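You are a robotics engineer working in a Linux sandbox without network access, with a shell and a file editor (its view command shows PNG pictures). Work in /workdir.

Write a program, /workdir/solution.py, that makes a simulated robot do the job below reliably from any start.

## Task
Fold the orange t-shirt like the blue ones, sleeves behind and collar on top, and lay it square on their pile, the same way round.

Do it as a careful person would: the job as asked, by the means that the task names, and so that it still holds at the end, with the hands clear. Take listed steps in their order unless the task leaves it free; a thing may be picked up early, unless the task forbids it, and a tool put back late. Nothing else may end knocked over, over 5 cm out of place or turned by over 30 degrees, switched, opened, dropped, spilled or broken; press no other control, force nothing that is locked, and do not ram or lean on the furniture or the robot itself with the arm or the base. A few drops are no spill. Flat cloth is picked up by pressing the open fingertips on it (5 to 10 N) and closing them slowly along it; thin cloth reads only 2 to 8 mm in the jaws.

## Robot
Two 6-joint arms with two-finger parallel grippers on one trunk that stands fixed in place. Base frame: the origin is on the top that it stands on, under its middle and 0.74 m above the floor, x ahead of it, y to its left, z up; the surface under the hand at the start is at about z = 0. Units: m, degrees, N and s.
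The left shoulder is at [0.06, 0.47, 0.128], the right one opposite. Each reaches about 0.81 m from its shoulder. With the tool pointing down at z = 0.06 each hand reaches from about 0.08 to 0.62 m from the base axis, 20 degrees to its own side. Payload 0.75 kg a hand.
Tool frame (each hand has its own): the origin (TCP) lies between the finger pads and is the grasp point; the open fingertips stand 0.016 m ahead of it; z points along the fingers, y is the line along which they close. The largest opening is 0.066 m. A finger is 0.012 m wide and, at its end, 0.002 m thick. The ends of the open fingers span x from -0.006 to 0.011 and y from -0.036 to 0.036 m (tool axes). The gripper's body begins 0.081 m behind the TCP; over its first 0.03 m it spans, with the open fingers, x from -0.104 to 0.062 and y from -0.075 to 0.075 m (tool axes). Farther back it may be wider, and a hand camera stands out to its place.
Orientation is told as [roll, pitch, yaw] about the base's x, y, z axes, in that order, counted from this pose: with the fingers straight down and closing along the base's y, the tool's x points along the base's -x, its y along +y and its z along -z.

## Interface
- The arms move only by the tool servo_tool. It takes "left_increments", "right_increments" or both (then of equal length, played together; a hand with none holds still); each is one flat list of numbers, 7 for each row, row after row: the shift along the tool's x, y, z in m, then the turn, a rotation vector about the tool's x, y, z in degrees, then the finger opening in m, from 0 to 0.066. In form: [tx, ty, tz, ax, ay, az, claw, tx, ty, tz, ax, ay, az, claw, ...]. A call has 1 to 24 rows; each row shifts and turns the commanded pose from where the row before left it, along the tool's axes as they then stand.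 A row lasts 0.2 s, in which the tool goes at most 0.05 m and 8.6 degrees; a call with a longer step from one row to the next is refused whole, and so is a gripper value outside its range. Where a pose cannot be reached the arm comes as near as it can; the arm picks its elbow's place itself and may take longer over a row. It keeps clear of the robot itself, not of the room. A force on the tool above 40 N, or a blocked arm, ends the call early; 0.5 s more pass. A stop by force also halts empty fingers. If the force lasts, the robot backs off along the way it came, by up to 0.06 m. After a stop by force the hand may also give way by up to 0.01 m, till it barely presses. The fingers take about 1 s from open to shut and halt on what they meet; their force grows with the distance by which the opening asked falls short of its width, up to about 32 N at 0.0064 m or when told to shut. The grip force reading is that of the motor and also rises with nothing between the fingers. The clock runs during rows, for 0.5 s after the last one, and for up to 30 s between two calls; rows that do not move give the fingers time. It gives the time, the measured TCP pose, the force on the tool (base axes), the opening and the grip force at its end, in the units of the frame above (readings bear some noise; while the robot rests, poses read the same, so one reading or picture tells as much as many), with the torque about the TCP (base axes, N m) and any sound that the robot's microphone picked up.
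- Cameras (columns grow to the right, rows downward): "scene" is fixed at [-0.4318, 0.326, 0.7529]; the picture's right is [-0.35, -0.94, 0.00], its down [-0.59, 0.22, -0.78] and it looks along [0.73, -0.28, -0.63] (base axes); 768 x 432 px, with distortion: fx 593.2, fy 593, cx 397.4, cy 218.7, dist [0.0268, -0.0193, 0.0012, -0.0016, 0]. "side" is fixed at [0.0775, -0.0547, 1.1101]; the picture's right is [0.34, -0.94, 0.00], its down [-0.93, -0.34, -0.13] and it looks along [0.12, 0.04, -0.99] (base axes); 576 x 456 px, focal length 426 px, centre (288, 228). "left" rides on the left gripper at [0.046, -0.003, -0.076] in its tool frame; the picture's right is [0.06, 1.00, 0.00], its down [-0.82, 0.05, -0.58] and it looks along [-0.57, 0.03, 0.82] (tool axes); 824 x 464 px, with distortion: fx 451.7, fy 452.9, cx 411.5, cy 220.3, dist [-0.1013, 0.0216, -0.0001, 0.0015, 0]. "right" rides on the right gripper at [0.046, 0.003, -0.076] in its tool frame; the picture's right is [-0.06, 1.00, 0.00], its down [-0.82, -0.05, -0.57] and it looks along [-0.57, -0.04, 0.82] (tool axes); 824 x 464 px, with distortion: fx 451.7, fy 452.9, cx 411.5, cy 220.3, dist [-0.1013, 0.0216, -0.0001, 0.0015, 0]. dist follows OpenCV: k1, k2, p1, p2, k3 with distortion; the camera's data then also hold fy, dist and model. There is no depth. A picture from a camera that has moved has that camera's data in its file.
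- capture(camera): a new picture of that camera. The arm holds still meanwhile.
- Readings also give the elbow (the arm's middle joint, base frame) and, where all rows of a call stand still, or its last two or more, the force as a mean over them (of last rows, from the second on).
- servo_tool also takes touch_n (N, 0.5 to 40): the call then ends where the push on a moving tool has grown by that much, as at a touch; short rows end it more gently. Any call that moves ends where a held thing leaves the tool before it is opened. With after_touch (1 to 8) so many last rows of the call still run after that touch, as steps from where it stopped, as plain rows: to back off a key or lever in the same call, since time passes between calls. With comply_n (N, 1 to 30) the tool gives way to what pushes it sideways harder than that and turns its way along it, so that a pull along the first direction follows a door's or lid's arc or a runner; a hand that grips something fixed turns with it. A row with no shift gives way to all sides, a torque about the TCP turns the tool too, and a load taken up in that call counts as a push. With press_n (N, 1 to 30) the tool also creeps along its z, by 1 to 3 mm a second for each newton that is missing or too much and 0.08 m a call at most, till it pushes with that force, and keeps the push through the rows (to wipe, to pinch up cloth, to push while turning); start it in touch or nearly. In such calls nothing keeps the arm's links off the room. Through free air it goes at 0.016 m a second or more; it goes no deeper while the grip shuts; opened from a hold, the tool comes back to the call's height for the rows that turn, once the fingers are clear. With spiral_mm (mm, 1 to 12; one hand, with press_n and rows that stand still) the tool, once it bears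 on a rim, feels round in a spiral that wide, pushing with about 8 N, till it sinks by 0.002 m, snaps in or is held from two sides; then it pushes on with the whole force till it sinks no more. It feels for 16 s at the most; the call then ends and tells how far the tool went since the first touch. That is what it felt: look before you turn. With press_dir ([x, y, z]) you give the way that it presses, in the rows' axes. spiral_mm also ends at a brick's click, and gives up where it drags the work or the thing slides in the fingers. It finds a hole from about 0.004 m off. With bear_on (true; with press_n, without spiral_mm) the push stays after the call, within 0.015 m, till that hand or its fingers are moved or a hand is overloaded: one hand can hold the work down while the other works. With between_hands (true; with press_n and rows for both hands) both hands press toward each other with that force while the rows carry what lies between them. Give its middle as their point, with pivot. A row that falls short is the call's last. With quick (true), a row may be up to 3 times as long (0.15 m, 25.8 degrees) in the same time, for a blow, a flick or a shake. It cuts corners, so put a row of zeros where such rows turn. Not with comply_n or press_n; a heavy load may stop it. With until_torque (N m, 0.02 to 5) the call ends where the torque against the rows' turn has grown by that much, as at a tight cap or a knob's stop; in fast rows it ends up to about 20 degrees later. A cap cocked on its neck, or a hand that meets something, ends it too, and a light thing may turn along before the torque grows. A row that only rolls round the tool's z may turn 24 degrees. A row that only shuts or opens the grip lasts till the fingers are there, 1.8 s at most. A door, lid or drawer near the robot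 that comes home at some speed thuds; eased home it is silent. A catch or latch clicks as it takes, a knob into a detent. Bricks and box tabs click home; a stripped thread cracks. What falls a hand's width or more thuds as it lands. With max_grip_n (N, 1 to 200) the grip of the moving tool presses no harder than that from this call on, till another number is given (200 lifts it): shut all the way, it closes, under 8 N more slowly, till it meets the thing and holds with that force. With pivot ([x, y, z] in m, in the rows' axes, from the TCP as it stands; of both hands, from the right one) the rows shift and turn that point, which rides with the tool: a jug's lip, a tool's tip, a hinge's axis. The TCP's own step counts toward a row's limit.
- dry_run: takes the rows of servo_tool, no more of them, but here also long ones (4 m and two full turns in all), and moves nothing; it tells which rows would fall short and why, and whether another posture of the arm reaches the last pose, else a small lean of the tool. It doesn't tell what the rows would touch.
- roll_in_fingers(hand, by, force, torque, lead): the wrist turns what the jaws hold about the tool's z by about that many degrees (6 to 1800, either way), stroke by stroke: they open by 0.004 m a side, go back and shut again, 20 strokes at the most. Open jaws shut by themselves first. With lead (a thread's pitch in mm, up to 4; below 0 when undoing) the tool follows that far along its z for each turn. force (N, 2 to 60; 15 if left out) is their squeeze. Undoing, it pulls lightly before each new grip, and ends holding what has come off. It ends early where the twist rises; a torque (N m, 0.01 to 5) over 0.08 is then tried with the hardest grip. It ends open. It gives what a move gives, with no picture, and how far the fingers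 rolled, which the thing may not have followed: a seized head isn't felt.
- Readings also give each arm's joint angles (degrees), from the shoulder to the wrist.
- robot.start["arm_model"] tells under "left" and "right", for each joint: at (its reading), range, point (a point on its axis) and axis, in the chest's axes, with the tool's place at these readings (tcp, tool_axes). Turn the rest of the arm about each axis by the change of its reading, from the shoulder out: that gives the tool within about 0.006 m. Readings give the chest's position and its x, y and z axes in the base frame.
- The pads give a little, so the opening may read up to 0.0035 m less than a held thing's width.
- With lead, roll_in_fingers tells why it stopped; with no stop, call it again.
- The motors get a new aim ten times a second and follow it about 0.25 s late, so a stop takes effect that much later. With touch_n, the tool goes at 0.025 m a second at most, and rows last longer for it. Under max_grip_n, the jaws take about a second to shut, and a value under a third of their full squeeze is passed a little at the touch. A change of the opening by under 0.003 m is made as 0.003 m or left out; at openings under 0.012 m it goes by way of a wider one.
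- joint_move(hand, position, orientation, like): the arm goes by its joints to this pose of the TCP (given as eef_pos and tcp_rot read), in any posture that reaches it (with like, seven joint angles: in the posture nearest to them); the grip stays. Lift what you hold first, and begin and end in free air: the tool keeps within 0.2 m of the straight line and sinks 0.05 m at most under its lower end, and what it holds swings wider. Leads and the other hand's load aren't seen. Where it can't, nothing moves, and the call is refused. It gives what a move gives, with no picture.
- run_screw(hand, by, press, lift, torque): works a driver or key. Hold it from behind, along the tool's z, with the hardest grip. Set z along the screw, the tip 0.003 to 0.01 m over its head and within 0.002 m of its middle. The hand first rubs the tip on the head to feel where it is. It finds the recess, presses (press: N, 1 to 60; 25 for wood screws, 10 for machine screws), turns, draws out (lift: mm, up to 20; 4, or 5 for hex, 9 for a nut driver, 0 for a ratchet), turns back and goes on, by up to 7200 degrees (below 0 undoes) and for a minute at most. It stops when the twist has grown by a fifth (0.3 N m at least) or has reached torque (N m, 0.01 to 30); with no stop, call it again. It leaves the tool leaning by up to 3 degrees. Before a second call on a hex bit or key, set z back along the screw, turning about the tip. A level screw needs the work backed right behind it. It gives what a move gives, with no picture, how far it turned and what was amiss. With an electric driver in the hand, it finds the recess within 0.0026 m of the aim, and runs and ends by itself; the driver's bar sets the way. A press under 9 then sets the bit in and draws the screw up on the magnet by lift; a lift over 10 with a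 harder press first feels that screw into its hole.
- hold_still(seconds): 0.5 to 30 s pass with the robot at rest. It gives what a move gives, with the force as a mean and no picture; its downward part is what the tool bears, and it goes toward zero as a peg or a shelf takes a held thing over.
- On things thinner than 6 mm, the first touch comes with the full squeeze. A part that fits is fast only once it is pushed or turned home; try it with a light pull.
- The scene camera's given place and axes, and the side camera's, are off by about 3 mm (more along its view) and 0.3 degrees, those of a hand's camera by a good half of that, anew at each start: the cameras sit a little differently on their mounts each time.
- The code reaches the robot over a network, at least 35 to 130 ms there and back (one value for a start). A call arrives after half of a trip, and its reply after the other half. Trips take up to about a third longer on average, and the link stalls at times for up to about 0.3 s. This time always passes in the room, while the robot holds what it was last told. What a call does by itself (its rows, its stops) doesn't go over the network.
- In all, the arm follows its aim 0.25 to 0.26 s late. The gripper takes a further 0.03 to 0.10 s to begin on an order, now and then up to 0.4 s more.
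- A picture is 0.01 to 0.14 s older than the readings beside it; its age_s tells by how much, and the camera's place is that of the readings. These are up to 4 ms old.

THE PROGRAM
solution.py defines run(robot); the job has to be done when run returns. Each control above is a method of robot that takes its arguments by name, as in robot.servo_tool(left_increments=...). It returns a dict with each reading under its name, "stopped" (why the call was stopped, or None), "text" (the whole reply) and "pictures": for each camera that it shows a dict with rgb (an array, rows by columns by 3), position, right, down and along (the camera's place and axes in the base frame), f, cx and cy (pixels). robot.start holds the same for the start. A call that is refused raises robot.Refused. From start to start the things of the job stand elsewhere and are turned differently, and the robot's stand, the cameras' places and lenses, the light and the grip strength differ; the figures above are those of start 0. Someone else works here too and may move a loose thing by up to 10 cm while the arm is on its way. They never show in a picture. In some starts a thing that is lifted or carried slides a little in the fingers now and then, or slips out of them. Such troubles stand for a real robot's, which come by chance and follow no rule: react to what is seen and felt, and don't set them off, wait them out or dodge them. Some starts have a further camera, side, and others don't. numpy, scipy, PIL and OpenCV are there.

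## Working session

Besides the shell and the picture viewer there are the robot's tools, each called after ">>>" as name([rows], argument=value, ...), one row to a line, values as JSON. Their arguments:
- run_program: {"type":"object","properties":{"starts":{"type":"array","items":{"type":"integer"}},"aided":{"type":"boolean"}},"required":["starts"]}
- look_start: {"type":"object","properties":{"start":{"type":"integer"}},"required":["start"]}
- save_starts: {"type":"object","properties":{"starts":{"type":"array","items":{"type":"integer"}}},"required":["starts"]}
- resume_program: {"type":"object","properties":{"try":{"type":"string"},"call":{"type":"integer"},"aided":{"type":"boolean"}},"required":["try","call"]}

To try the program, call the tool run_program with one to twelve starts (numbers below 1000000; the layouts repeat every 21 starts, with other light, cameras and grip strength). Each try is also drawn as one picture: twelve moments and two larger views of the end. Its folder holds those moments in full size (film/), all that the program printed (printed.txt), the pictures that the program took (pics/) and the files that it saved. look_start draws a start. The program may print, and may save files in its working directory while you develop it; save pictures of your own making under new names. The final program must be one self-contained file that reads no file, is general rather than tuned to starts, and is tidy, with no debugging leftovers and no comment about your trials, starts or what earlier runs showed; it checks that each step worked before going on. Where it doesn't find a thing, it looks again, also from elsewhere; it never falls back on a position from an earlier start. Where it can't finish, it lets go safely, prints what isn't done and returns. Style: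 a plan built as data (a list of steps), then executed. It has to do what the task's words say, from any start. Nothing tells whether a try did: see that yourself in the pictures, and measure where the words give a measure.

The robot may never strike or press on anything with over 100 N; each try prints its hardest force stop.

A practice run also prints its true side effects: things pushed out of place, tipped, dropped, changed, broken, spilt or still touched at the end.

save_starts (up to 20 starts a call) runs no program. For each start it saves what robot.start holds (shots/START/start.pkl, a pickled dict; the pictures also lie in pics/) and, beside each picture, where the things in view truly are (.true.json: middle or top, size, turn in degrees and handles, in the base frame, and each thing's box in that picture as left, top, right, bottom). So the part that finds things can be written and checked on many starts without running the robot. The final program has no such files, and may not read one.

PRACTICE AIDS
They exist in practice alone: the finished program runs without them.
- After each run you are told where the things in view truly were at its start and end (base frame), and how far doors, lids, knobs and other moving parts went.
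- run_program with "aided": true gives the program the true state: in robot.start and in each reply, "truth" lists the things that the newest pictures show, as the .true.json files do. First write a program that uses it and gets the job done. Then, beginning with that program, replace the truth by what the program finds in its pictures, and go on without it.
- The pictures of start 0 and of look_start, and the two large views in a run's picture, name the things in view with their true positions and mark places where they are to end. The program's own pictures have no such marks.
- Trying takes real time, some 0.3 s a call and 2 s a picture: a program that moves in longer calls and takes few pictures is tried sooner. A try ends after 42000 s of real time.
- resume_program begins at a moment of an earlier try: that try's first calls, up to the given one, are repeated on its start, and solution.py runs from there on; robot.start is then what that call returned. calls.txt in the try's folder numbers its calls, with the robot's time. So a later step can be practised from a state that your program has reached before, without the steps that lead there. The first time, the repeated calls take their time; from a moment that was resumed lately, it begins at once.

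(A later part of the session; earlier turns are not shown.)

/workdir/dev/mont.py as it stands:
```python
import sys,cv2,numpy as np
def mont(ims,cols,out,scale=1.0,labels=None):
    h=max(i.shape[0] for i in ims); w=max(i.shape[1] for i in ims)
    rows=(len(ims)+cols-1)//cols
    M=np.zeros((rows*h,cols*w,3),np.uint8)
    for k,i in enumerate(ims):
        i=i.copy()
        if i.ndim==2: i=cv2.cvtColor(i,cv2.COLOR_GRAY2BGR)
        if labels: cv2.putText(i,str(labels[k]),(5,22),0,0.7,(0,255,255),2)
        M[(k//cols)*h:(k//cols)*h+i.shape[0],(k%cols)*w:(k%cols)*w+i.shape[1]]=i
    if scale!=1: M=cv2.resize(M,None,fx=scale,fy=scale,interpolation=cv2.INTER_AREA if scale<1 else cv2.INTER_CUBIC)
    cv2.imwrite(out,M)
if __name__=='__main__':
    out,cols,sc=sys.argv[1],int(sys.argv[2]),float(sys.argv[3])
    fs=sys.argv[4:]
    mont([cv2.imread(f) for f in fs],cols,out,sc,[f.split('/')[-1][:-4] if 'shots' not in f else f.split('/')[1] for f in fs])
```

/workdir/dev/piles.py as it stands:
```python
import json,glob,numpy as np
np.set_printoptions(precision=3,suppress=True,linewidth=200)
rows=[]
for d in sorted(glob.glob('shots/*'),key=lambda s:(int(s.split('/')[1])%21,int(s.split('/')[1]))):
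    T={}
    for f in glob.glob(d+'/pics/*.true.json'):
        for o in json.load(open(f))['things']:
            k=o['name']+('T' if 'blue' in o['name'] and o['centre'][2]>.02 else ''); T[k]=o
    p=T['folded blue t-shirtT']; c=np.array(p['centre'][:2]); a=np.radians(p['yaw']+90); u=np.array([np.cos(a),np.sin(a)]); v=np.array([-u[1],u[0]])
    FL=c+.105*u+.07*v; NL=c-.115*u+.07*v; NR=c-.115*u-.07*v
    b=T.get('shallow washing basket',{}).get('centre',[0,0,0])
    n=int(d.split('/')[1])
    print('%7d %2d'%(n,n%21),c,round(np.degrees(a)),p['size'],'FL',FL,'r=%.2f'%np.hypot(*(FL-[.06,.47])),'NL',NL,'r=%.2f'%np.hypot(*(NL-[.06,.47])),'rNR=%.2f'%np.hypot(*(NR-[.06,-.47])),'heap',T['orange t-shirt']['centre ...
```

```bash
cd /workdir && cat src/b_see.py
```

```text
# ---------------------------------------------------------------- pictures

CELL, CORNER, CELLS = 0.002, -0.11 - 0.5j, (345, 560)
GRID = CORNER + CELL * (np.arange(CELLS[0])[:, None] + 1j * np.arange(CELLS[1]))
OUTLINE_STEP = 0.004


def on_grid(layer, places):
    """A layer of the table's grid, read at any places."""
    cell = (np.asarray(places) - CORNER) / CELL
    return ndimage.map_coordinates(layer, [cell.real, cell.imag], order=1, output=float)


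def grown(mask, distance):
    if not mask.any():
        return mask
    return ndimage.distance_transform_edt(~mask) <= distance / CELL


def largest(mask):
    labels, count = ndimage.label(mask)
    return labels == 1 + np.argmax(np.bincount(labels.ravel())[1:]) if count else mask


def unseen(layer):
    """The hidden parts of a layer; shadows along an edge are too thin to count."""
    return grown(~grown(abs(layer) > 0.5, 0.01), 0.016)


def filled(layer, other):
    """A layer with its unseen parts taken from another."""
    return np.where(unseen(layer) & (abs(other) > abs(layer)), other, layer)


class Picture:
    """A picture in which orange and blue are 1, other things -1, and the dark robot 0."""

    def __init__(self, data):
        self.data = data
        self.position = np.array(data["position"], float)
        self.axes = np.array([data["right"], data["down"], data["along"]], float)
        rgb = cv2.GaussianBlur(data["rgb"].astype(np.float32), (0, 0), 0.6)
        light = rgb.sum(-1)
        warmth = (1.5 * rgb[..., 0] - 0.5 * light) / (light + 30)
        grey, coloured = abs(warmth) < 0.06, (warmth > 0.2) | (warmth < -0.12)
        table = max(np.percentile(light[grey], 85) if grey.any() else 0,
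                    1.7 * np.median(light[coloured]) if coloured.any() else 0)
        bright = light > 0.52 * table
        if (grey & bright).any():
            warmth -= np.median(warmth[grey & bright])
        orange = (warmth > 0.15) & (light > 0.15 * table)
        blue = (warmth < -0.095) & (light > 0.1 * table)
        self.orange = np.where(orange, 1, -1.0 * (bright | blue)).astype(np.float32)
        self.blue = np.where(blue, 1, -1.0 * bright).astype(np.float32) * ~orange
        self.shade = np.log(data["rgb"][..., 0] + 5.0)

    def read(self, layer, places, z):
        """What a layer shows at places at the height z; 0 outside the picture."""
        x, y, depth = np.moveaxis((raised(places, z) - self.position) @ self.axes.T, -1, 0)
        x, y = x / np.maximum(depth, 1e-3), y / np.maximum(depth, 1e-3)
        r = x * x + y * y
        k1, k2, p1, p2, k3 = self.data.get("dist", (0,) * 5)
        gain = 1 + k1 * r + k2 * r ** 2 + k3 * r ** 3
        column = (x * gain + 2 * p1 * x * y + p2 * (r + 2 * x * x)) * self.data["f"]
        row = (y * gain + p1 * (r + 2 * y * y) + 2 * p2 * x * y) * self.data.get("fy", self.data["f"])
        pixel = [row + self.data["cy"], column + self.data["cx"]]
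        return ndimage.map_coordinates(layer, pixel, order=1) * (r < 2)

    def align(self, reference, z):
        """Turn a hand's camera, whose aim reads some degrees off, to agree with a map of the shirt."""
        seen = self.read(self.orange, GRID, z)
        shirt = largest(seen > 0.5)
        rim = grown(shirt, 0.012) & grown(seen < -0.5, 0.012) & (abs(seen) > 0.5)
        if rim.sum() < 300:
            return
        rays, sign = raised(GRID[rim][::4], z) - self.position, np.sign(seen[rim][::4])

        def misfit(turn, layer):
            turned = Rotation.from_rotvec(turn, degrees=True).apply(rays)
            hits = below(self.position + turned * (z - self.position[2]) / turned[:, 2:])
            return 0.0005 * np.dot(turn, turn) - np.mean(sign * on_grid(layer, hits))

        coarse, fine = (ndimage.gaussian_filter(reference, blur) for blur in (3, 1.2))
        turns = np.mgrid[-6:7, -6:7, -4:5:4].reshape(3, -1).T
        turn = min(turns, key=lambda turn: misfit(turn, coarse))
        turn = minimize(misfit, turn, (fine,), "Nelder-Mead",
                        options={"initial_simplex": turn + np.eye(4, 3), "xatol": 0.05}).x
        self.axes = Rotation.from_rotvec(turn, degrees=True).apply(self.axes)

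    def shift_of(self, reference, place, z):
        """How far the shirt lies from its map around a place, and how well the two then agree."""
        reach, play = 35, 15

        def patch(size):
            steps = CELL * np.arange(-size, size + 1)
            return place + steps[:, None] + 1j * steps

        seen = self.read(self.orange, patch(reach), z) * np.exp(-abs(patch(reach) - place) ** 2 / 0.05 ** 2)
        known = on_grid(reference, patch(reach + play))
        score = cv2.matchTemplate(known.astype(np.float32), seen.astype(np.float32), cv2.TM_CCORR)
        shifts = place - patch(play)
        best = np.argmax(score - 1.2e5 * abs(shifts) ** 2)
        return shifts.flat[best], score.flat[best] / (abs(seen).sum() + 1)


def area(cells):
    return np.count_nonzero(cells) * CELL ** 2


def cloth_and_print(seen):
    """The cells of a map that belong to the orange shirt, and those of its white print."""
    orange = largest(ndimage.binary_closing(seen > 0))
    cloth = ndimage.binary_fill_holes(orange)
    return cloth, ndimage.binary_opening(cloth & ~orange & (seen < -0.5), iterations=2)


class Shirt:
    """The orange shirt as seen from above."""

    def __init__(self, seen):
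        self.seen = seen
        self.mask, white = cloth_and_print(seen)
        if area(self.mask) < 0.008:
            raise Trouble("the orange shirt is not in sight")
        self.places, self.white = GRID[self.mask], GRID[white]
        self.print = self.white.mean() if 0.6 < area(white) / PRINT_AREA < 1.45 else None
        smooth = ndimage.gaussian_filter(self.mask.astype(float), 1) > 0.5
        contours = cv2.findContours(smooth.astype(np.uint8), cv2.RETR_EXTERNAL, cv2.CHAIN_APPROX_NONE)[0]
        columns, rows = max(contours, key=len)[:, 0].T
        line = ndimage.gaussian_filter1d(GRID[rows, columns], 1.5, mode="wrap")
        if (line.conj() * np.roll(line, -1)).imag.sum() < 0:
            line = line[::-1]
        self.outline = line = spaced(np.r_[line, line[0]], OUTLINE_STEP)
        before, after = np.roll(line, 6), np.roll(line, -6)
        self.sharpness = ((before - line) / unit(after - before)).imag

    def inside(self, place, depth=0.02):
        """The place that far in from a point of the outline."""
        near = self.places[abs(self.places - place) < 0.04]
        return place + depth * unit(near.mean() - place)

    def match(self, shape):
        """For each point of the outline, how far the stretch from there on is from a shape, and its frame."""
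        shape = spaced(shape, OUTLINE_STEP)
        count, middle = len(self.outline), shape.mean()
        stretch = self.outline[(np.arange(count)[:, None] + np.arange(len(shape))) % count]
        turn = unit(stretch @ (shape - middle).conj())
        origin = stretch.mean(1) - turn * middle
        misfit = np.sqrt(np.mean(abs(stretch - origin[:, None] - turn[:, None] * shape) ** 2, 1))
        return misfit, list(map(Frame, origin, turn))

    def best_match(self, shape):
        misfit, frames = self.match(shape)
        return misfit.min(), frames[misfit.argmin()]

    def corner(self, score):
        """The point of the outline with the best score, sharp corners preferred."""
        return self.outline[np.argmax(score + 2.5 * self.sharpness)]

    def extreme(self, frame, direction):
        """The corner that lies farthest in a direction of a frame."""
        return self.corner((frame.own(self.outline) / heading(direction)).real)

    def neck(self, expected):
        """The outline, begun where it is most like the neck's middle near a place, and how far from it it is."""
        half = round(abs(np.diff(NECK)).sum() / 2 / OUTLINE_STEP)
        misfit = np.roll(self.match(NECK)[0], half) + (abs(self.outline - expected) > 0.08)
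        return np.roll(self.outline, -np.argmin(misfit)), misfit.min()


def fit_pile(picture, guess, reach, turn):
    """The pile's frame near a guess, and the share of its outline that the picture confirms."""
    own = spaced(PILE_OUTLINE, 0.008)
    outward = -1j * unit(np.roll(own, -1) - np.roll(own, 1))

    def edges(pose, blur):
        frame = Frame(pose[0] + 1j * pose[1], heading(300 * pose[2]))
        places, normals = frame(own), frame.axis * outward
        facing = ((below(picture.position) - places) / normals).real > 0
        depths = blur * np.array([[-1.5], [-0.9], [-0.3], [0.3], [0.9], [1.5]])
        blue = picture.read(picture.blue, places + depths * normals, np.where(facing, 0.006, PILE_TOP - 0.004))
        return frame, (blue[:3].mean(0) - blue[3:].mean(0)) / 2

    def misfit(pose, blur):
        return -edges(pose, blur)[1].mean()

    steps, turns = np.arange(-reach, reach + 1e-6, 0.015), np.arange(-turn, turn + 1, 10)
    poses = [(guess.origin.real + x, guess.origin.imag + y, (angle(guess.axis) + t) / 300)
             for x in steps for y in steps for t in turns]
    pose = np.array(min(poses, key=lambda pose: misfit(pose, 0.015)))
    for blur in (0.012, 0.005):
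        pose = minimize(misfit, pose, (blur,), "Nelder-Mead",
                        options={"initial_simplex": pose + blur * np.eye(4, 3), "xatol": 3e-4}).x
    frame, found = edges(pose, 0.008)
    return frame, np.mean(found > 0.4)


def find_pile(picture):
    """The frame of the blue pile in a picture, or None."""
    blue = largest(picture.read(picture.blue, GRID, PILE_TOP) > 0.5)
    if area(blue) < 0.01:
        return None
    frame, confirmed = fit_pile(picture, Frame(GRID[blue].mean(), 1), 0.06, 50)
    return frame if confirmed > 0.33 else None


class Package:
    """The shirt on the pile: how far off it lies, and its faults, each as a share of what is allowed."""

    def __init__(self, picture, pile):
        steps = np.arange(-0.2, 0.2, CELL)
        own = steps[:, None] + 1j * steps
        orange, blue, shade = (picture.read(layer, pile(own), PACKAGE_TOP)
                               for layer in (picture.orange, picture.blue, picture.shade))
        cloth, white = cloth_and_print(orange)
        self.offset, self.faults = None, {"does not lie face up on the pile": np.inf}
        if area(white) < PRINT_AREA / 2:
            return
        places, middle = own[cloth], own[white].mean() - 1j * PRINT.imag
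        size = np.array([PILE_LENGTH, PILE_WIDTH])
        ends = np.median([span(places, across=across) for across in (-0.06, -0.045, 0.045, 0.06)], 0)
        sides = np.median([span(places, along=along) for along in (-0.08, -0.04, 0, 0.04)], 0)
        edges = np.array([ends, sides]) - size[:, None] * [-0.5, 0.5]
        beyond = np.maximum(abs(own.real) - size[0] / 2, abs(own.imag) - size[1] / 2)
        collar = (own.real > 0.035) & (abs((own - middle).imag) < 0.06)
        plain = ndimage.binary_erosion(orange > 0.9, iterations=4) & cloth & ~collar
        self.offset = edges[0].mean() + 1j * edges[1, 1]
        self.faults = {
            "has an edge off the pile's": abs(edges).max() / 0.022,
            "differs from the pile in size": abs([np.ptp(places.real), np.ptp(places.imag)] - size).max() / 0.024,
            "sticks out": beyond[cloth].max() / 0.017,
            "is not square": abs(PILE_OUTLINE[:, None] - places).min(1).max() / 0.036,
            "has its collar off the middle": abs(middle.imag - sides.mean()) / 0.02,
            "has a fold across its print": (1 - area(white) / PRINT_AREA) / 0.11,
            "is not smooth": np.percentile(ndimage.gaussian_gradient_magnitude(shade, 1.2)[plain], 95) / 0.068,
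            "lies beside the pile": area((blue > 0.5) & (beyond > 0.025)) / 0.002}
```

```bash
cd /workdir && cat dev/build.py dev/tail.py dev/vb.py dev/lv.py dev/rs.py dev/sum.sh; python3 dev/piles.py
```

```text
"""build.py [tail ...] : solution.py from src, with optional dev tails"""
import sys
s=''.join(open('/workdir/src/'+f).read() for f in('a_head.py','b_see.py','c_arms.py','d_job.py'))
for t in sys.argv[1:]: s+='\n\n'+open('/workdir/dev/'+t+'.py').read()
open('/workdir/solution.py','w').write(s)
# ---- development logging
exec(r'''
import pickle as _pickle, time as _time, os as _os
np.set_printoptions(precision=3,suppress=True,linewidth=200); cv2.setNumThreads(1)
_LOG=open('log.txt','w'); _T0=_time.time()
START_NO=int(_os.getcwd().split('start')[-1].split('_')[0]) if 'start' in _os.getcwd() else 0
def log(*a):
    _LOG.write(' '.join(map(str,a))+'\n'); _LOG.flush()
class Logged:
    STD=('time:','left_','right_','chest','left joints','right joints','stops so far')
    def __init__(s,r): s._r=r; s.start=r.start; s.Refused=r.Refused; s._n=0; s._f=open('log.pkl','wb'); s.truth=None; s.pile=None; s.t=0; s._w('start',{},r.start)
    def _w(s,name,kw,rep):
        d={k:v for k,v in rep.items() if k!='pictures'}
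        if rep.get('pictures'): d['pictures']={c:{k:(v if k!='rgb' else cv2.imencode('.jpg',v,[1,95])[1]) for k,v in p.items()} for c,p in rep['pictures'].items()}
        for o in rep.get('truth') or []:
            if 'orange' in o['name']: s.truth=o
            if 'blue' in o['name'] and o['centre'][2]>.02: s.pile=o
        s.t=rep.get('time',s.t)
        _pickle.dump((s._n,name,kw,d),s._f); s._f.flush()
    def mark(s,tag,**kw):
        _pickle.dump((s._n,'mark',tag,dict(kw,truth_now=s.truth,pile_now=s.pile)),s._f); s._f.flush()
        o=s.truth
        log('#%d t=%.1f real=%.0f'%(s._n,s.t,_time.time()-_T0),tag,('top %s open %s'%(o.get('top_z'),o['lies_open'])) if o else '')
    def __getattr__(s,name):
        f=getattr(s._r,name)
        def g(**kw):
            try: rep=f(**kw)
            except s.Refused as e:
                log('  #%d %s REFUSED %s'%(s._n+1,name,e)); raise
            s._n+=1; s._w(name,kw,rep)
            ex=[l for l in rep['text'].split('\n') if not l.startswith(s.STD) and 'every row is in reach' not in l]
            if ex and name!='capture': log('  !! #%d %s: %s'%(s._n,name,' | '.join(ex)[:330]))
            return rep
        return g
def print(*a): log('>> #%d t=%.1f'%(_R._n,_R.t),*a); _pickle.dump((_R._n,'mark','print',{'text':' '.join(map(str,a))}),_R._f); _R._f.flush()
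def _after(cls,name,f):
    old=getattr(cls,name)
    def new(*a,**k):
        r=old(*a,**k); f(r,*a,**k); return r
    setattr(cls,name,new)
def _show(arms,tag,hands=HANDS):
    for h in hands:
        m=arms.measured(h); L=arms.reading
        log('    %s #%d t=%.1f'%(tag,_R._n,L['time']),h,m[:3],np.round(m[3:6]),'err',np.round((m-arms.sent[h])[:3]*1000),'F',L[h+'_wrist_force'],'op',L[h+'_opening'],L[h+'_gripper_force'])
def _looked(r,job):
    _R.mark('look',seen=np.round(job.shirt.seen*100).astype(np.int8),pile=tuple(job.pile),left_at=dict(job.left_at))
    t=_R.pile; e=''
    if t: T=Frame(below(t['centre']),heading(t['yaw']+90)); e='err %s %.1f'%(np.round(T.own(job.pile.origin)*1000),angle(job.pile.axis/T.axis))
    if job.package: log('    FAULTS',job.package.offset and np.round(job.package.offset*1000),' '.join('%s %.2f'%(k.split()[-1][:6],v) for k,v in job.package.faults.items()))
    log('    pile',np.round(job.pile.origin,3),round(angle(job.pile.axis),1),job.pile_from_above,e)
_after(Job,'look',_looked)
_after(Job,'survey_pile',lambda r,job:log('    surveyed',np.round(job.pile.origin,3),round(angle(job.pile.axis),1),_R.pile and (_R.pile['centre'],_R.pile['yaw']+90)))
_after(Picture,'shift_of',lambda r,*a:log('    shift',np.round(r[0]*1000),'agree %.2f'%r[1]))
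_after(Arms,'view',lambda r,arms,place,*a:log('    view',np.round(place,3),a))
_after(Arms,'press',lambda r,arms,grips:(_R.mark('grips',grips={h:tuple(g) for h,g in grips.items()}),_show(arms,'press',grips)))
def _gone(r,hold,*a,**k):
    _show(hold.arms,'hold'); _R.capture(camera='scene'); _R.mark('hang')
_after(Hold,'go',_gone)
_check=Arms.check_hold
def _checked(arms,hands):
    if not all(arms.holds(h) for h in hands): _show(arms,'lost',hands)
    _check(arms,hands)
Arms.check_hold=_checked
_run=run
def run(robot):
    global _R
    _R=Logged(robot)
    try: _run(_R)
    except Exception:
        import traceback; log(traceback.format_exc()); raise
''')
RUN=int(_os.getcwd().split('/')[-1].split('_')[0]) if '_start' in _os.getcwd() else 0
def lay_again(job,found):
    frame, length = found
    crease_end, collar_end = 0.02, 0.155
    hold = Hold(job.arms, job.pinch([{
        "left": Grip(frame(collar_end + 1j * FOLD_LINE), frame.axis, 0.05, -19, FOUR_LAYERS),
        "right": Grip(frame(crease_end + 1j * FOLD_LINE), frame.axis, 0.052, 27, FOUR_LAYERS)}]),
        floor=PILE_TOP + 0.02)
    hold.length += 0.018
    way = zigzag(Frame(job.pile((crease_end + collar_end - length) / 2 - job.aim_off), job.pile.axis), hold.length)
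    over, direction, z = way[0][:3]
    hold.go((hold.middle - 0.06j * frame.axis, hold.direction, 0.2),
            (max(over.real, CLEAR_OF_TRUNK) + 1j * over.imag, direction, z), rest=1)
    hold.trim()
    for k in range(2):
        if k: hold.go((way[-1][0],direction,.16),(over,direction,z+.05),rest=1)
        hold.go(*way, step=0.025)
        for c in ('side','left','right'): _R.capture(camera=c)
        _R.mark('laid',pile=tuple(job.pile))
    job.arms.release(HANDS)
    return {"package": job.pile.origin}
PLAN[-2]=PLAN[-2]._replace(act=lay_again)
PLAN[:]=[s for s in PLAN if s.act is not turn_sleeve_out]
def _run(robot):
    job=Job(robot); job.cameras=['side','scene']; arms=job.arms; job.left_at={'neck':.535+.18j}
    for h in HANDS: arms.sent[h]=PARK[h].copy()
    arms.astray.clear()
    for k in range(5):
        job.look()
        if job.package or k==4: break
        take_next_step(job)
from util import *
ims=[]
for r in sys.argv[1:]:
    last={}
    for n,name,kw,d in load('/workdir/runs/'+r):
        if name!='mark': last.update(d.get('pictures') or {}); continue
        if kw=='laid':
            c=d['pile'][0]; f=lambda k:cv2.resize(ortho(last[k],.054,.001,(c.real-.2,c.real+.2),(c.imag-.2,c.imag+.2)),(350,350),interpolation=cv2.INTER_AREA)
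            ims.append(np.hstack([f('side'),f('scene')]+[cv2.resize(last[k]['rgb'][...,::-1],(600,350)) for k in('left','right')]))
cv2.imwrite('/workdir/view/b.png',np.vstack(ims))
RS=dict(steps=3,left_at={'held':.465+.195j},draws=0)
def _run(robot):
    job=Job(robot); job.cameras=['side','scene']; job.left_at=dict(RS['left_at']); job.draws=RS['draws']
    for h in HANDS: job.arms.sent[h]=PARK[h].copy()
    job.arms.astray.clear()
    if 'pile' in RS: job.pile=Frame(*RS['pile']); job.pile_from_above=True
    for k in range(RS['steps']+1):
        try:
            job.look()
            if job.package and k: break
            if k<RS['steps']: take_next_step(job)
        except (Trouble,robot.Refused) as t: print('  %s'%t); let_go(job)
for r in $(ls -d /workdir/runs/$1_start* | sort -t t -k3 -n); do echo -n "== ${r##*start}: "; grep -E '^>>|!!|REFUSED|FAULTS|Error' $r/log.txt | sed -E 's/^>> #[0-9]+ t=[0-9.]+ //; s/draw the shirt out/D/; s/open it by its ends/E/; s/lay it across by (one side|a shoulder)/S/; s/turn the sleeve off the chest/V/; s/open it by hem and sleeve/C/; s/spread it face up/P/; s/turn it over/F/; s/fold the hem behind/H/; s/lay it on the pile.*/Z/; s/take it back off the pile/U/; s/Not done.*/NOT/; s/The shirt lies.*/DONE/; s/  !! (#[0-9]+) dry_run: (.)[a-z]+ hand[^(]*\(row [0-9, ]+: the arm (would meet the |is )?([a-z]+).*/(dry \2 \4)/' | cut -c1-110 | tr '\n' ' '; grep ' look ' $r/log.txt | tail -1 | cut -d' ' -f2,3; done
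      0  0 [ 0.259 -0.218] -17 [0.189, 0.229, 0.021] FL [ 0.38  -0.182] r=0.73 NL [ 0.169 -0.117] r=0.60 rNR=0.23 heap [0.158, 0.187] basket [0.48, 0.65]
     21  0 [ 0.259 -0.218] -17 [0.189, 0.229, 0.021] FL [ 0.38  -0.182] r=0.73 NL [ 0.169 -0.117] r=0.60 rNR=0.23 heap [0.158, 0.187] basket [0.48, 0.65]
     42  0 [ 0.259 -0.218] -17 [0.189, 0.229, 0.021] FL [ 0.38  -0.182] r=0.73 NL [ 0.169 -0.117] r=0.60 rNR=0.23 heap [0.158, 0.187] basket [0.48, 0.65]
  50001  0 [ 0.259 -0.218] -17 [0.189, 0.229, 0.021] FL [ 0.38  -0.182] r=0.73 NL [ 0.169 -0.117] r=0.60 rNR=0.23 heap [0.158, 0.187] basket [0, 0]
 333333  0 [ 0.259 -0.218] -17 [0.189, 0.229, 0.021] FL [ 0.38  -0.182] r=0.73 NL [ 0.169 -0.117] r=0.60 rNR=0.23 heap [0.158, 0.187] basket [0.48, 0.65]
 999999  0 [ 0.259 -0.218] -17 [0.189, 0.229, 0.021] FL [ 0.38  -0.182] r=0.73 NL [ 0.169 -0.117] r=0.60 rNR=0.23 heap [0.158, 0.187] basket [0.48, 0.65]
      1  1 [ 0.073 -0.228] 15 [0.189, 0.229, 0.021] FL [ 0.156 -0.133] r=0.61 NL [-0.056 -0.19 ] r=0.67 rNR=0.17 heap [0.12, 0.149] basket [0.43, 0.6]
     22  1 [ 0.073 -0.228] 15 [0.189, 0.229, 0.021] FL [ 0.156 -0.133] r=0.61 NL [-0.056 -0.19 ] r=0.67 rNR=0.17 heap [0.12, 0.149] basket [0.43, 0.6]
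      2  2 [ 0.207 -0.188] -6 [0.189, 0.229, 0.021] FL [ 0.319 -0.129] r=0.65 NL [ 0.1   -0.106] r=0.58 rNR=0.23 heap [0.147, 0.06] basket [0.43, 0.6]
     23  2 [ 0.207 -0.188] -6 [0.189, 0.229, 0.021] FL [ 0.319 -0.129] r=0.65 NL [ 0.1   -0.106] r=0.58 rNR=0.23 heap [0.147, 0.06] basket [0.43, 0.6]
 250007  2 [ 0.207 -0.188] -6 [0.189, 0.229, 0.021] FL [ 0.319 -0.129] r=0.65 NL [ 0.1   -0.106] r=0.58 rNR=0.23 heap [0.147, 0.06] basket [0.43, 0.6]
 812345  2 [ 0.207 -0.188] -6 [0.189, 0.229, 0.021] FL [ 0.319 -0.129] r=0.65 NL [ 0.1   -0.106] r=0.58 rNR=0.23 heap [0.147, 0.06] basket [0.43, 0.6]
      3  3 [ 0.233 -0.251] -14 [0.189, 0.229, 0.021] FL [ 0.352 -0.208] r=0.74 NL [ 0.138 -0.155] r=0.63 rNR=0.18 heap [0.219, 0.025] basket [0.48, 0.55]
 654321  3 [ 0.233 -0.251] -14 [0.189, 0.229, 0.021] FL [ 0.352 -0.208] r=0.74 NL [ 0.138 -0.155] r=0.63 rNR=0.18 heap [0.219, 0.025] basket [0, 0]
      4  4 [ 0.099 -0.216] -17 [0.189, 0.229, 0.021] FL [ 0.22 -0.18] r=0.67 NL [ 0.009 -0.115] r=0.59 rNR=0.24 heap [0.069, 0.162] basket [0, 0]
 900001  4 [ 0.099 -0.216] -17 [0.189, 0.229, 0.021] FL [ 0.22 -0.18] r=0.67 NL [ 0.009 -0.115] r=0.59 rNR=0.24 heap [0.069, 0.162] basket [0.43, 0.65]
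      5  5 [ 0.24  -0.265] 0 [0.189, 0.229, 0.021] FL [ 0.345 -0.195] r=0.72 NL [ 0.125 -0.195] r=0.67 rNR=0.15 heap [0.237, 0.173] basket [0.48, 0.65]
    257  5 [ 0.24  -0.265] 0 [0.189, 0.229, 0.021] FL [ 0.345 -0.195] r=0.72 NL [ 0.125 -0.195] r=0.67 rNR=0.15 heap [0.237, 0.173] basket [0.48, 0.65]
   2504  5 [ 0.24  -0.265] 0 [0.189, 0.229, 0.021] FL [ 0.345 -0.195] r=0.72 NL [ 0.125 -0.195] r=0.67 rNR=0.15 heap [0.237, 0.173] basket [0.48, 0.65]
 700019  5 [ 0.24  -0.265] 0 [0.189, 0.229, 0.021] FL [ 0.345 -0.195] r=0.72 NL [ 0.125 -0.195] r=0.67 rNR=0.15 heap [0.237, 0.173] basket [0.48, 0.65]
      6  6 [ 0.156 -0.177] -7 [0.189, 0.229, 0.021] FL [ 0.269 -0.12 ] r=0.63 NL [ 0.05  -0.094] r=0.56 rNR=0.24 heap [0.232, 0.161] basket [0.48, 0.6]
      7  7 [ 0.24  -0.138] 26 [0.189, 0.229, 0.021] FL [ 0.304 -0.029] r=0.56 NL [ 0.106 -0.125] r=0.60 rNR=0.24 heap [0.158, 0.177] basket [0.48, 0.65]
   7777  7 [ 0.24  -0.138] 26 [0.189, 0.229, 0.021] FL [ 0.304 -0.029] r=0.56 NL [ 0.106 -0.125] r=0.60 rNR=0.24 heap [0.158, 0.177] basket [0, 0]
 500500  7 [ 0.24  -0.138] 26 [0.189, 0.229, 0.021] FL [ 0.304 -0.029] r=0.56 NL [ 0.106 -0.125] r=0.60 rNR=0.24 heap [0.158, 0.177] basket [0, 0]
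 950950  7 [ 0.24  -0.138] 26 [0.189, 0.229, 0.021] FL [ 0.304 -0.029] r=0.56 NL [ 0.106 -0.125] r=0.60 rNR=0.24 heap [0.158, 0.177] basket [0.48, 0.65]
      8  8 [ 0.199 -0.216] 28 [0.189, 0.229, 0.021] FL [ 0.259 -0.105] r=0.61 NL [ 0.065 -0.208] r=0.68 rNR=0.16 heap [0.148, 0.184] basket [0, 0]
      9  9 [ 0.192 -0.201] -18 [0.189, 0.229, 0.021] FL [ 0.313 -0.167] r=0.69 NL [ 0.104 -0.099] r=0.57 rNR=0.24 heap [0.23, 0.156] basket [0.48, 0.65]
  99990  9 [ 0.192 -0.201] -18 [0.189, 0.229, 0.021] FL [ 0.313 -0.167] r=0.69 NL [ 0.104 -0.099] r=0.57 rNR=0.24 heap [0.23, 0.156] basket [0, 0]
     10 10 [ 0.252 -0.206] 1 [0.189, 0.229, 0.021] FL [ 0.356 -0.134] r=0.67 NL [ 0.136 -0.138] r=0.61 rNR=0.21 heap [0.168, 0.085] basket [0.48, 0.6]
    388 10 [ 0.252 -0.206] 1 [0.189, 0.229, 0.021] FL [ 0.356 -0.134] r=0.67 NL [ 0.136 -0.138] r=0.61 rNR=0.21 heap [0.168, 0.085] basket [0.48, 0.6]
     11 11 [ 0.254 -0.226] -25 [0.189, 0.229, 0.021] FL [ 0.379 -0.207] r=0.75 NL [ 0.179 -0.114] r=0.60 rNR=0.24 heap [0.162, 0.073] basket [0, 0]
     12 12 [ 0.071 -0.226] -21 [0.189, 0.229, 0.021] FL [ 0.194 -0.198] r=0.68 NL [-0.011 -0.119] r=0.59 rNR=0.25 heap [0.187, 0.094] basket [0.43, 0.6]
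     13 13 [ 0.179 -0.214] -27 [0.189, 0.229, 0.021] FL [ 0.304 -0.199] r=0.71 NL [ 0.108 -0.099] r=0.57 rNR=0.25 heap [0.134, 0.122] basket [0.43, 0.65]
     14 14 [ 0.151 -0.202] 27 [0.189, 0.229, 0.021] FL [ 0.213 -0.092] r=0.58 NL [ 0.017 -0.192] r=0.66 rNR=0.15 heap [0.112, 0.142] basket [0.43, 0.6]
 480011 14 [ 0.151 -0.202] 27 [0.189, 0.229, 0.021] FL [ 0.213 -0.092] r=0.58 NL [ 0.017 -0.192] r=0.66 rNR=0.15 heap [0.112, 0.142] basket [0, 0]
     15 15 [ 0.165 -0.236] 4 [0.189, 0.229, 0.021] FL [ 0.265 -0.159] r=0.66 NL [ 0.045 -0.174] r=0.64 rNR=0.16 heap [0.167, 0.049] basket [0.43, 0.6]
     16 16 [ 0.151 -0.214] 31 [0.189, 0.229, 0.021] FL [ 0.205 -0.1  ] r=0.59 NL [ 0.016 -0.213] r=0.68 rNR=0.14 heap [0.173, 0.164] basket [0.48, 0.65]
   1003 16 [ 0.151 -0.214] 31 [0.189, 0.229, 0.021] FL [ 0.205 -0.1  ] r=0.59 NL [ 0.016 -0.213] r=0.68 rNR=0.14 heap [0.173, 0.164] basket [0.48, 0.65]
     17 17 [ 0.108 -0.205] 8 [0.189, 0.229, 0.021] FL [ 0.202 -0.121] r=0.61 NL [-0.016 -0.152] r=0.63 rNR=0.19 heap [0.182, 0.132] basket [0.43, 0.6]
    101 17 [ 0.108 -0.205] 8 [0.189, 0.229, 0.021] FL [ 0.202 -0.121] r=0.61 NL [-0.016 -0.152] r=0.63 rNR=0.19 heap [0.182, 0.132] basket [0.43, 0.6]
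     18 18 [ 0.22  -0.255] -15 [0.189, 0.229, 0.021] FL [ 0.34  -0.215] r=0.74 NL [ 0.127 -0.158] r=0.63 rNR=0.18 heap [0.245, 0.071] basket [0.48, 0.55]
  12345 18 [ 0.22  -0.255] -15 [0.189, 0.229, 0.021] FL [ 0.34  -0.215] r=0.74 NL [ 0.127 -0.158] r=0.63 rNR=0.18 heap [0.245, 0.071] basket [0, 0]
 123456 18 [ 0.22  -0.255] -15 [0.189, 0.229, 0.021] FL [ 0.34  -0.215] r=0.74 NL [ 0.127 -0.158] r=0.63 rNR=0.18 heap [0.245, 0.071] basket [0.48, 0.55]
     19 19 [ 0.266 -0.271] 17 [0.189, 0.229, 0.021] FL [ 0.346 -0.173] r=0.70 NL [ 0.136 -0.238] r=0.71 rNR=0.15 heap [0.213, 0.08] basket [0, 0]
     20 20 [ 0.222 -0.246] 9 [0.189, 0.229, 0.021] FL [ 0.315 -0.16 ] r=0.68 NL [ 0.097 -0.195] r=0.67 rNR=0.15 heap [0.228, 0.053] basket [0.48, 0.55]
```

```bash
cd /workdir && ls runs | sed 's/_start.*//' | sort | uniq -c | tail -22 | tr '\n' ';'; cat dev/t22.py dev/util.py dev/t25.py; bash dev/sum.sh 061
```

```text
      1 048;      1 049;      1 050;      1 051;     12 052;      1 053;      1 054;      1 055;      1 056;      1 057;      1 058;      1 059;      1 060;     12 061;      1 062;      1 063;      1 064;      1 065;      1 066;      1 067;      1 068;      1 069;from pk import *
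sys.path.insert(0,'/workdir'); import solution as S
from pack import top
ims=[];labs=[]
for p in allp(sys.argv[1:]):
    pile=S.Frame(*p['pile']); pic=S.Picture(p['pics']['side']); sh=S.Shirt(p['seen']/100 if p['seen'] is not None and p['seen'].shape==S.CELLS else pic.read(pic.orange,S.GRID,.054))
    own=pile.own(sh.places); A=np.array([S.span(own,across=b) for b in(-.06,-.045,.045,.06)]); B=np.array([S.span(own,along=a) for a in(-.08,-.04,0,.04)])
    (cx,cy),(w,h),an=cv2.minAreaRect(np.c_[own.real,own.imag].astype(np.float32)); area=len(own)*4e-6
    if 45<an%180<135: w,h=h,w
    t=p['truth'] or {}
    pr=pile.own(sh.white.mean())-complex(cx,cy) if len(sh.white) else 0
    print('%-8s top %.3f open %.2f | size %3.0f %3.0f mid %3.0f %3.0f turn %3.0f fill %.3f area %.4f print %.4f at %3.0f %3.0f | a'%(p['label'],t.get('top_z') or 0,t.get('lies_open',0),w*1e3,h*1e3,cx*1e3,cy*1e3,(an+45)%90-45,area/(w+.002)/(h+.002),area,len(sh.white)*4e-6,pr.real*1e3,pr.imag*1e3),np.round(np.median(A,0)*1e3),'b',np.round(np.median(B,0)*1e3),'box',np.round(1e3*np.array([own.real.min(),own.real.max(),own.imag.min(),own.imag.max()])))
    im,m,k,px,u,v=top(p['pics']['side'],(pile.origin.real,pile.origin.imag),S.angle(pile.axis),.055,.15); cv2.rectangle(im,(px(.0945),px(.1145)),(px(-.0945),px(-.1145)),(0,255,255),1); ims.append(im); labs.append(p['label'])
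mont(ims,7,'/workdir/view/b.png',.85,labs)
import pickle,cv2,numpy as np,json,sys
sys.path.insert(0,'/workdir/dev')
from mont import mont
np.set_printoptions(precision=3,suppress=True,linewidth=200)
def load(run):
    out=[]
    with open(run+'/log.pkl','rb') as f:
        while True:
            try: n,name,kw,d=pickle.load(f)
            except EOFError: break
            if isinstance(d,dict):
                for c,p in (d.get('pictures') or {}).items():
                    p['rgb']=cv2.imdecode(p['rgb'],1)
            out.append((n,name,kw,d))
    return out
def project(pic,P):
    d=np.asarray(P,float)-pic['position']
    z=d@pic['along']; z=np.where(z>1e-3,z,np.nan); x=d@pic['right']/z; y=d@pic['down']/z
    if 'dist' in pic:
        k1,k2,p1,p2,k3=pic['dist']; r=x*x+y*y; g=1+k1*r+k2*r*r+k3*r**3
        g=np.where(r<2,g,np.nan)
        x,y=x*g+2*p1*x*y+p2*(r+2*x*x),y*g+p1*(r+2*y*y)+2*p2*x*y
    return np.stack([x*pic['f']+pic['cx'],y*pic.get('fy',pic['f'])+pic['cy']],-1)
def ortho(pic,z=0,res=.002,x=(-.2,.7),y=(-.65,.85)):
    X,Y=np.meshgrid(np.arange(x[1],x[0],-res),np.arange(y[1],y[0],-res),indexing='ij')
    uv=np.nan_to_num(project(pic,np.stack([X,Y,X*0+z],-1)),nan=-9).astype(np.float32)
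    im=cv2.remap(pic['rgb'],uv[...,0],uv[...,1],cv2.INTER_LINEAR)[...,::-1].copy()
    return im
def grid(im,res=.002,x=(-.2,.7),y=(-.65,.85)):
    for a in np.arange(-.2,.9,.1):
        for b in np.arange(-.7,.9,.1):
            cv2.drawMarker(im,(int(round((y[1]-b)/res)),int(round((x[1]-a)/res))),(0,255,255) if abs(a)>1e-6 or abs(b)>1e-6 else (0,0,255),0,5,1)
    return im
from pk import *
sys.path.insert(0,'/workdir'); import solution as S
for p in allp(sys.argv[1:]):
    k=S.Package(S.Picture(p['pics']['side']),S.Frame(*p['pile']))
    print('%-8s %.2f'%(p['label'],max(k.faults.values())),k.offset and np.round(k.offset*1000),' '.join('%s %.2f'%(k.split()[-1][:6],v) for k,v in k.faults.items()))
== 105: D E C S P H Z     FAULTS (5+5j) pile's 0.66 size 1.38 out 1.03 square 0.84 middle 0.02 print -0.52 smooth 0.60 pile 0.00   the shirt differs from the pile in size, sticks out U   the left hand holds no cloth     FAULTS (4+7j) pile's 0.75 size 1.13 out 1.03 square 0.72 middle 0.17 print -1.01 smooth 0.56 pile 0.00   the shirt differs from the pile in size, sticks out U   the left hand holds no cloth     FAULTS (2+6j) pile's 0.66 size 1.04 out 1.03 square 0.60 middle 0.01 print -0.95 smooth 0.61 pile 0.00   the shirt differs from the pile in size, sticks out D D E D E D E NOT t=593.1 real=4637
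== 106: D D E D E D E S F C S   !! #224 servo_tool: stopped in row 7 (right hand): the held thing left the tool; the commanded pose is now t   stopped in row 7 (right hand): the held thing left the tool; the commanded pose is now the measured one E D E C D NOT t=467.7 real=4202
== 108: D E C S P H Z     FAULTS (8+7j) pile's 0.80 size 1.13 out 1.03 square 1.35 middle 0.52 print -0.35 smooth 0.73 pile 0.00   the shirt differs from the pile in size, sticks out, is not square U   the left hand holds no cloth D D E S P H Z     FAULTS (6+13j) pile's 0.57 size 2.13 out 1.62 square 0.61 middle 0.04 print 0.18 smooth 0.98 pile 0.00 NOT t=451.9 real=4420
== 110: D E C S P H Z     FAULTS (-3+4j) pile's 0.39 size 0.38 out 0.32 square 0.57 middle 0.90 print -0.20 smooth 0.76 pile 0.00 DONE t=195.5 real=2016
== 111: D E S F C D E S F P H Z   the blue pile is not in sight Z   the blue pile is not in sight Z   the blue pile is not in sight C D NOT t=535.0 real=2986
== 112: D E S F P   the place to pinch is out of reach C D D D E S F P H Z     FAULTS (3+3j) pile's 0.30 size 0.71 out 0.56 square 0.57 middle 0.50 print 0.97 smooth 1.28 pile 0.00 NOT t=391.9 real=3875
== 116: D E C S D E D D E D E S P H Z     FAULTS (7-5j) pile's 0.39 size 0.46 out 0.79 square 0.58 middle 0.84 print 0.07 smooth 0.82 pile 0.00 DONE t=532.9 real=4117
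== 117: D D E C S P H Z     FAULTS (2+10j) pile's 0.43 size 1.46 out 1.38 square 0.74 middle 0.74 print 0.94 smooth 0.98 pile 0.00   the shirt differs from the pile in size, sticks out U P C D E S F P NOT t=447.1 real=4248
== 121: D E C S P H Z     FAULTS (2+7j) pile's 0.30 size 0.71 out 0.68 square 0.19 middle 0.14 print 0.42 smooth 0.78 pile 0.00 DONE t=219.1 real=2146
== 123: D E S F D E D D E D E S P H Z     FAULTS (-21+19j) pile's 1.11 size 0.88 out 1.85 square 1.20 middle 1.44 print 0.64 smooth 0.83 pile 0.00 NOT t=435.5 real=3968
== 124: D E S F P H Z     FAULTS (-2+14j) pile's 0.61 size 1.79 out 1.74 square 0.24 middle 1.49 print -1.07 smooth 1.02 pile 0.00   the shirt differs from the pile in size, sticks out, has its collar off the middle, is not smooth U P H D E C S P H NOT t=450.1 real=4341
== 125: D E C S D E C D E S F (dry l robot) P H Z     FAULTS (-10+42j) pile's 1.89 size 2.88 out 3.62 square 0.13 middle 1.94 print 2.07 smooth 1.02 pile 0.00 NOT t=426.7 real=4046
```

```bash
cd /workdir/dev && python3 ../dev/build.py && cat pk.py | head -40 && python3 t22.py 052 061
```

```text
"""cache of package pictures"""
import sys,glob,os; sys.path.insert(0,'/workdir/dev')
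from util import *
def packages(run):
    f=run+'/packs.pkl'
    if os.path.exists(f): return pickle.load(open(f,'rb'))
    last={}; out=[]; lab=run.split('/')[-1].replace('_start',':')
    for n,name,kw,d in load(run):
        if name!='mark': last.update(d.get('pictures') or {}); continue
        if kw=='end' or kw=='look' and 'package' in d.get('left_at',{}):
            p=d.get('pile_now'); true=p and (complex(*p['centre'][:2]),np.exp(1j*np.radians(p['yaw']+90)))
            if not(true or d.get('pile')): continue
            out.append(dict(label=lab,n=n,pics=dict(last),pile=d.get('pile') or true,true=true,truth=d['truth_now'],seen=d.get('seen')))
    pickle.dump(out,open(f,'wb')); return out
def allp(pats): return [p for a in pats for r in sorted(glob.glob('/workdir/runs/'+a+'*')) if os.path.exists(r+'/log.pkl') for p in packages(r)]
052:64   top 0.085 open 0.30 | size 252 205 mid  -6  14 turn  -0 fill 0.840 area 0.0442 print 0.0039 at -39   0 | a [-128.  105.] b [-79. 114.] box [-131.  120.  -89.  117.]
052:66   top 0.103 open 0.28 | size 234 212 mid  16   6 turn  11 fill 0.788 area 0.0398 print 0.0040 at -39   7 | a [-91.  99.] b [-94. 101.] box [-115.  141. -109.  111.]
052:75   top 0.079 open 0.32 | size 240 214 mid  13   7 turn   8 fill 0.857 area 0.0447 print 0.0039 at -30 -11 | a [-102.  125.] b [-93. 108.] box [-119.  136.  -98.  122.]
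052:75   top 0.079 open 0.32 | size 238 213 mid  12   7 turn   9 fill 0.866 area 0.0448 print 0.0039 at -29 -10 | a [-102.  126.] b [-92. 107.] box [-118.  137.  -98.  122.]
052:81   top 0.093 open 0.27 | size 229 200 mid -12  -2 turn  -0 fill 0.850 area 0.0396 print 0.0044 at -31 -12 | a [-124.   99.] b [-87.  96.] box [-127.  102. -102.   98.]
061:105  top 0.083 open 0.31 | size 236 212 mid   4   6 turn   6 fill 0.884 area 0.0451 print 0.0043 at -37   6 | a [-109.  116.] b [-96. 108.] box [-123.  126. -104.  118.]
061:105  top 0.084 open 0.31 | size 225 213 mid  -0   4 turn   2 fill 0.880 area 0.0429 print 0.0046 at -23  10 | a [-107.  105.] b [-100.  109.] box [-112.  114. -104.  111.]
061:105  top 0.084 open 0.30 | size 222 214 mid  -3   4 turn   1 fill 0.874 area 0.0423 print 0.0046 at -21   7 | a [-110.  102.] b [-98. 109.] box [-114.  110. -104.  111.]
061:108  top 0.093 open 0.28 | size 222 212 mid  10   4 turn   7 fill 0.846 area 0.0405 print 0.0043 at -31  -5 | a [-98. 113.] b [-92. 102.] box [-111.  125. -104.  113.]
061:108  top 0.085 open 0.33 | size 240 226 mid   8  -1 turn   9 fill 0.848 area 0.0468 print 0.0040 at -23   8 | a [-108.  120.] b [-108.  108.] box [-124.  133. -125.  118.]
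061:110  top 0.089 open 0.28 | size 236 188 mid   1   6 turn   0 fill 0.890 area 0.0404 print 0.0042 at -33 -13 | a [-116.  110.] b [-86.  98.] box [-117.  120.  -89.  100.]
061:112  top 0.099 open 0.31 | size 238 205 mid   3  -1 turn   3 fill 0.868 area 0.0433 print 0.0037 at -29  -6 | a [-109.  116.] b [-102.   98.] box [-114.  124. -105.  103.]
061:116  top 0.087 open 0.29 | size 237 196 mid  14  -2 turn  -0 fill 0.855 area 0.0404 print 0.0040 at -37 -10 | a [-100.  122.] b [-95.  94.] box [-104.  132. -100.   96.]
061:117  top 0.087 open 0.31 | size 227 226 mid   4   1 turn   7 fill 0.850 area 0.0443 print 0.0036 at -35  -8 | a [-107.  109.] b [-100.  104.] box [-118.  121. -118.  106.]
061:121  top 0.083 open 0.32 | size 280 206 mid -14  -1 turn  -0 fill 0.796 area 0.0468 print 0.0039 at -15   4 | a [-114.  118.] b [-101.  101.] box [-155.  126. -104.  103.]
061:123  top 0.096 open 0.30 | size 250 219 mid -25   8 turn   7 fill 0.793 area 0.0441 print 0.0038 at -15 -11 | a [-133.   93.] b [-101.  113.] box [-146.   97. -110.  120.]
061:124  top 0.085 open 0.29 | size 240 230 mid  -0   8 turn   4 fill 0.811 area 0.0454 print 0.0045 at -30 -31 | a [-116.  112.] b [-105.  111.] box [-117.  122. -109.  124.]
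061:125  top 0.083 open 0.36 | size 278 253 mid -23  27 turn   3 fill 0.745 area 0.0532 print 0.0032 at   0 -42 | a [-136.  116.] b [-98. 135.] box [-157.  119. -105.  156.]
```

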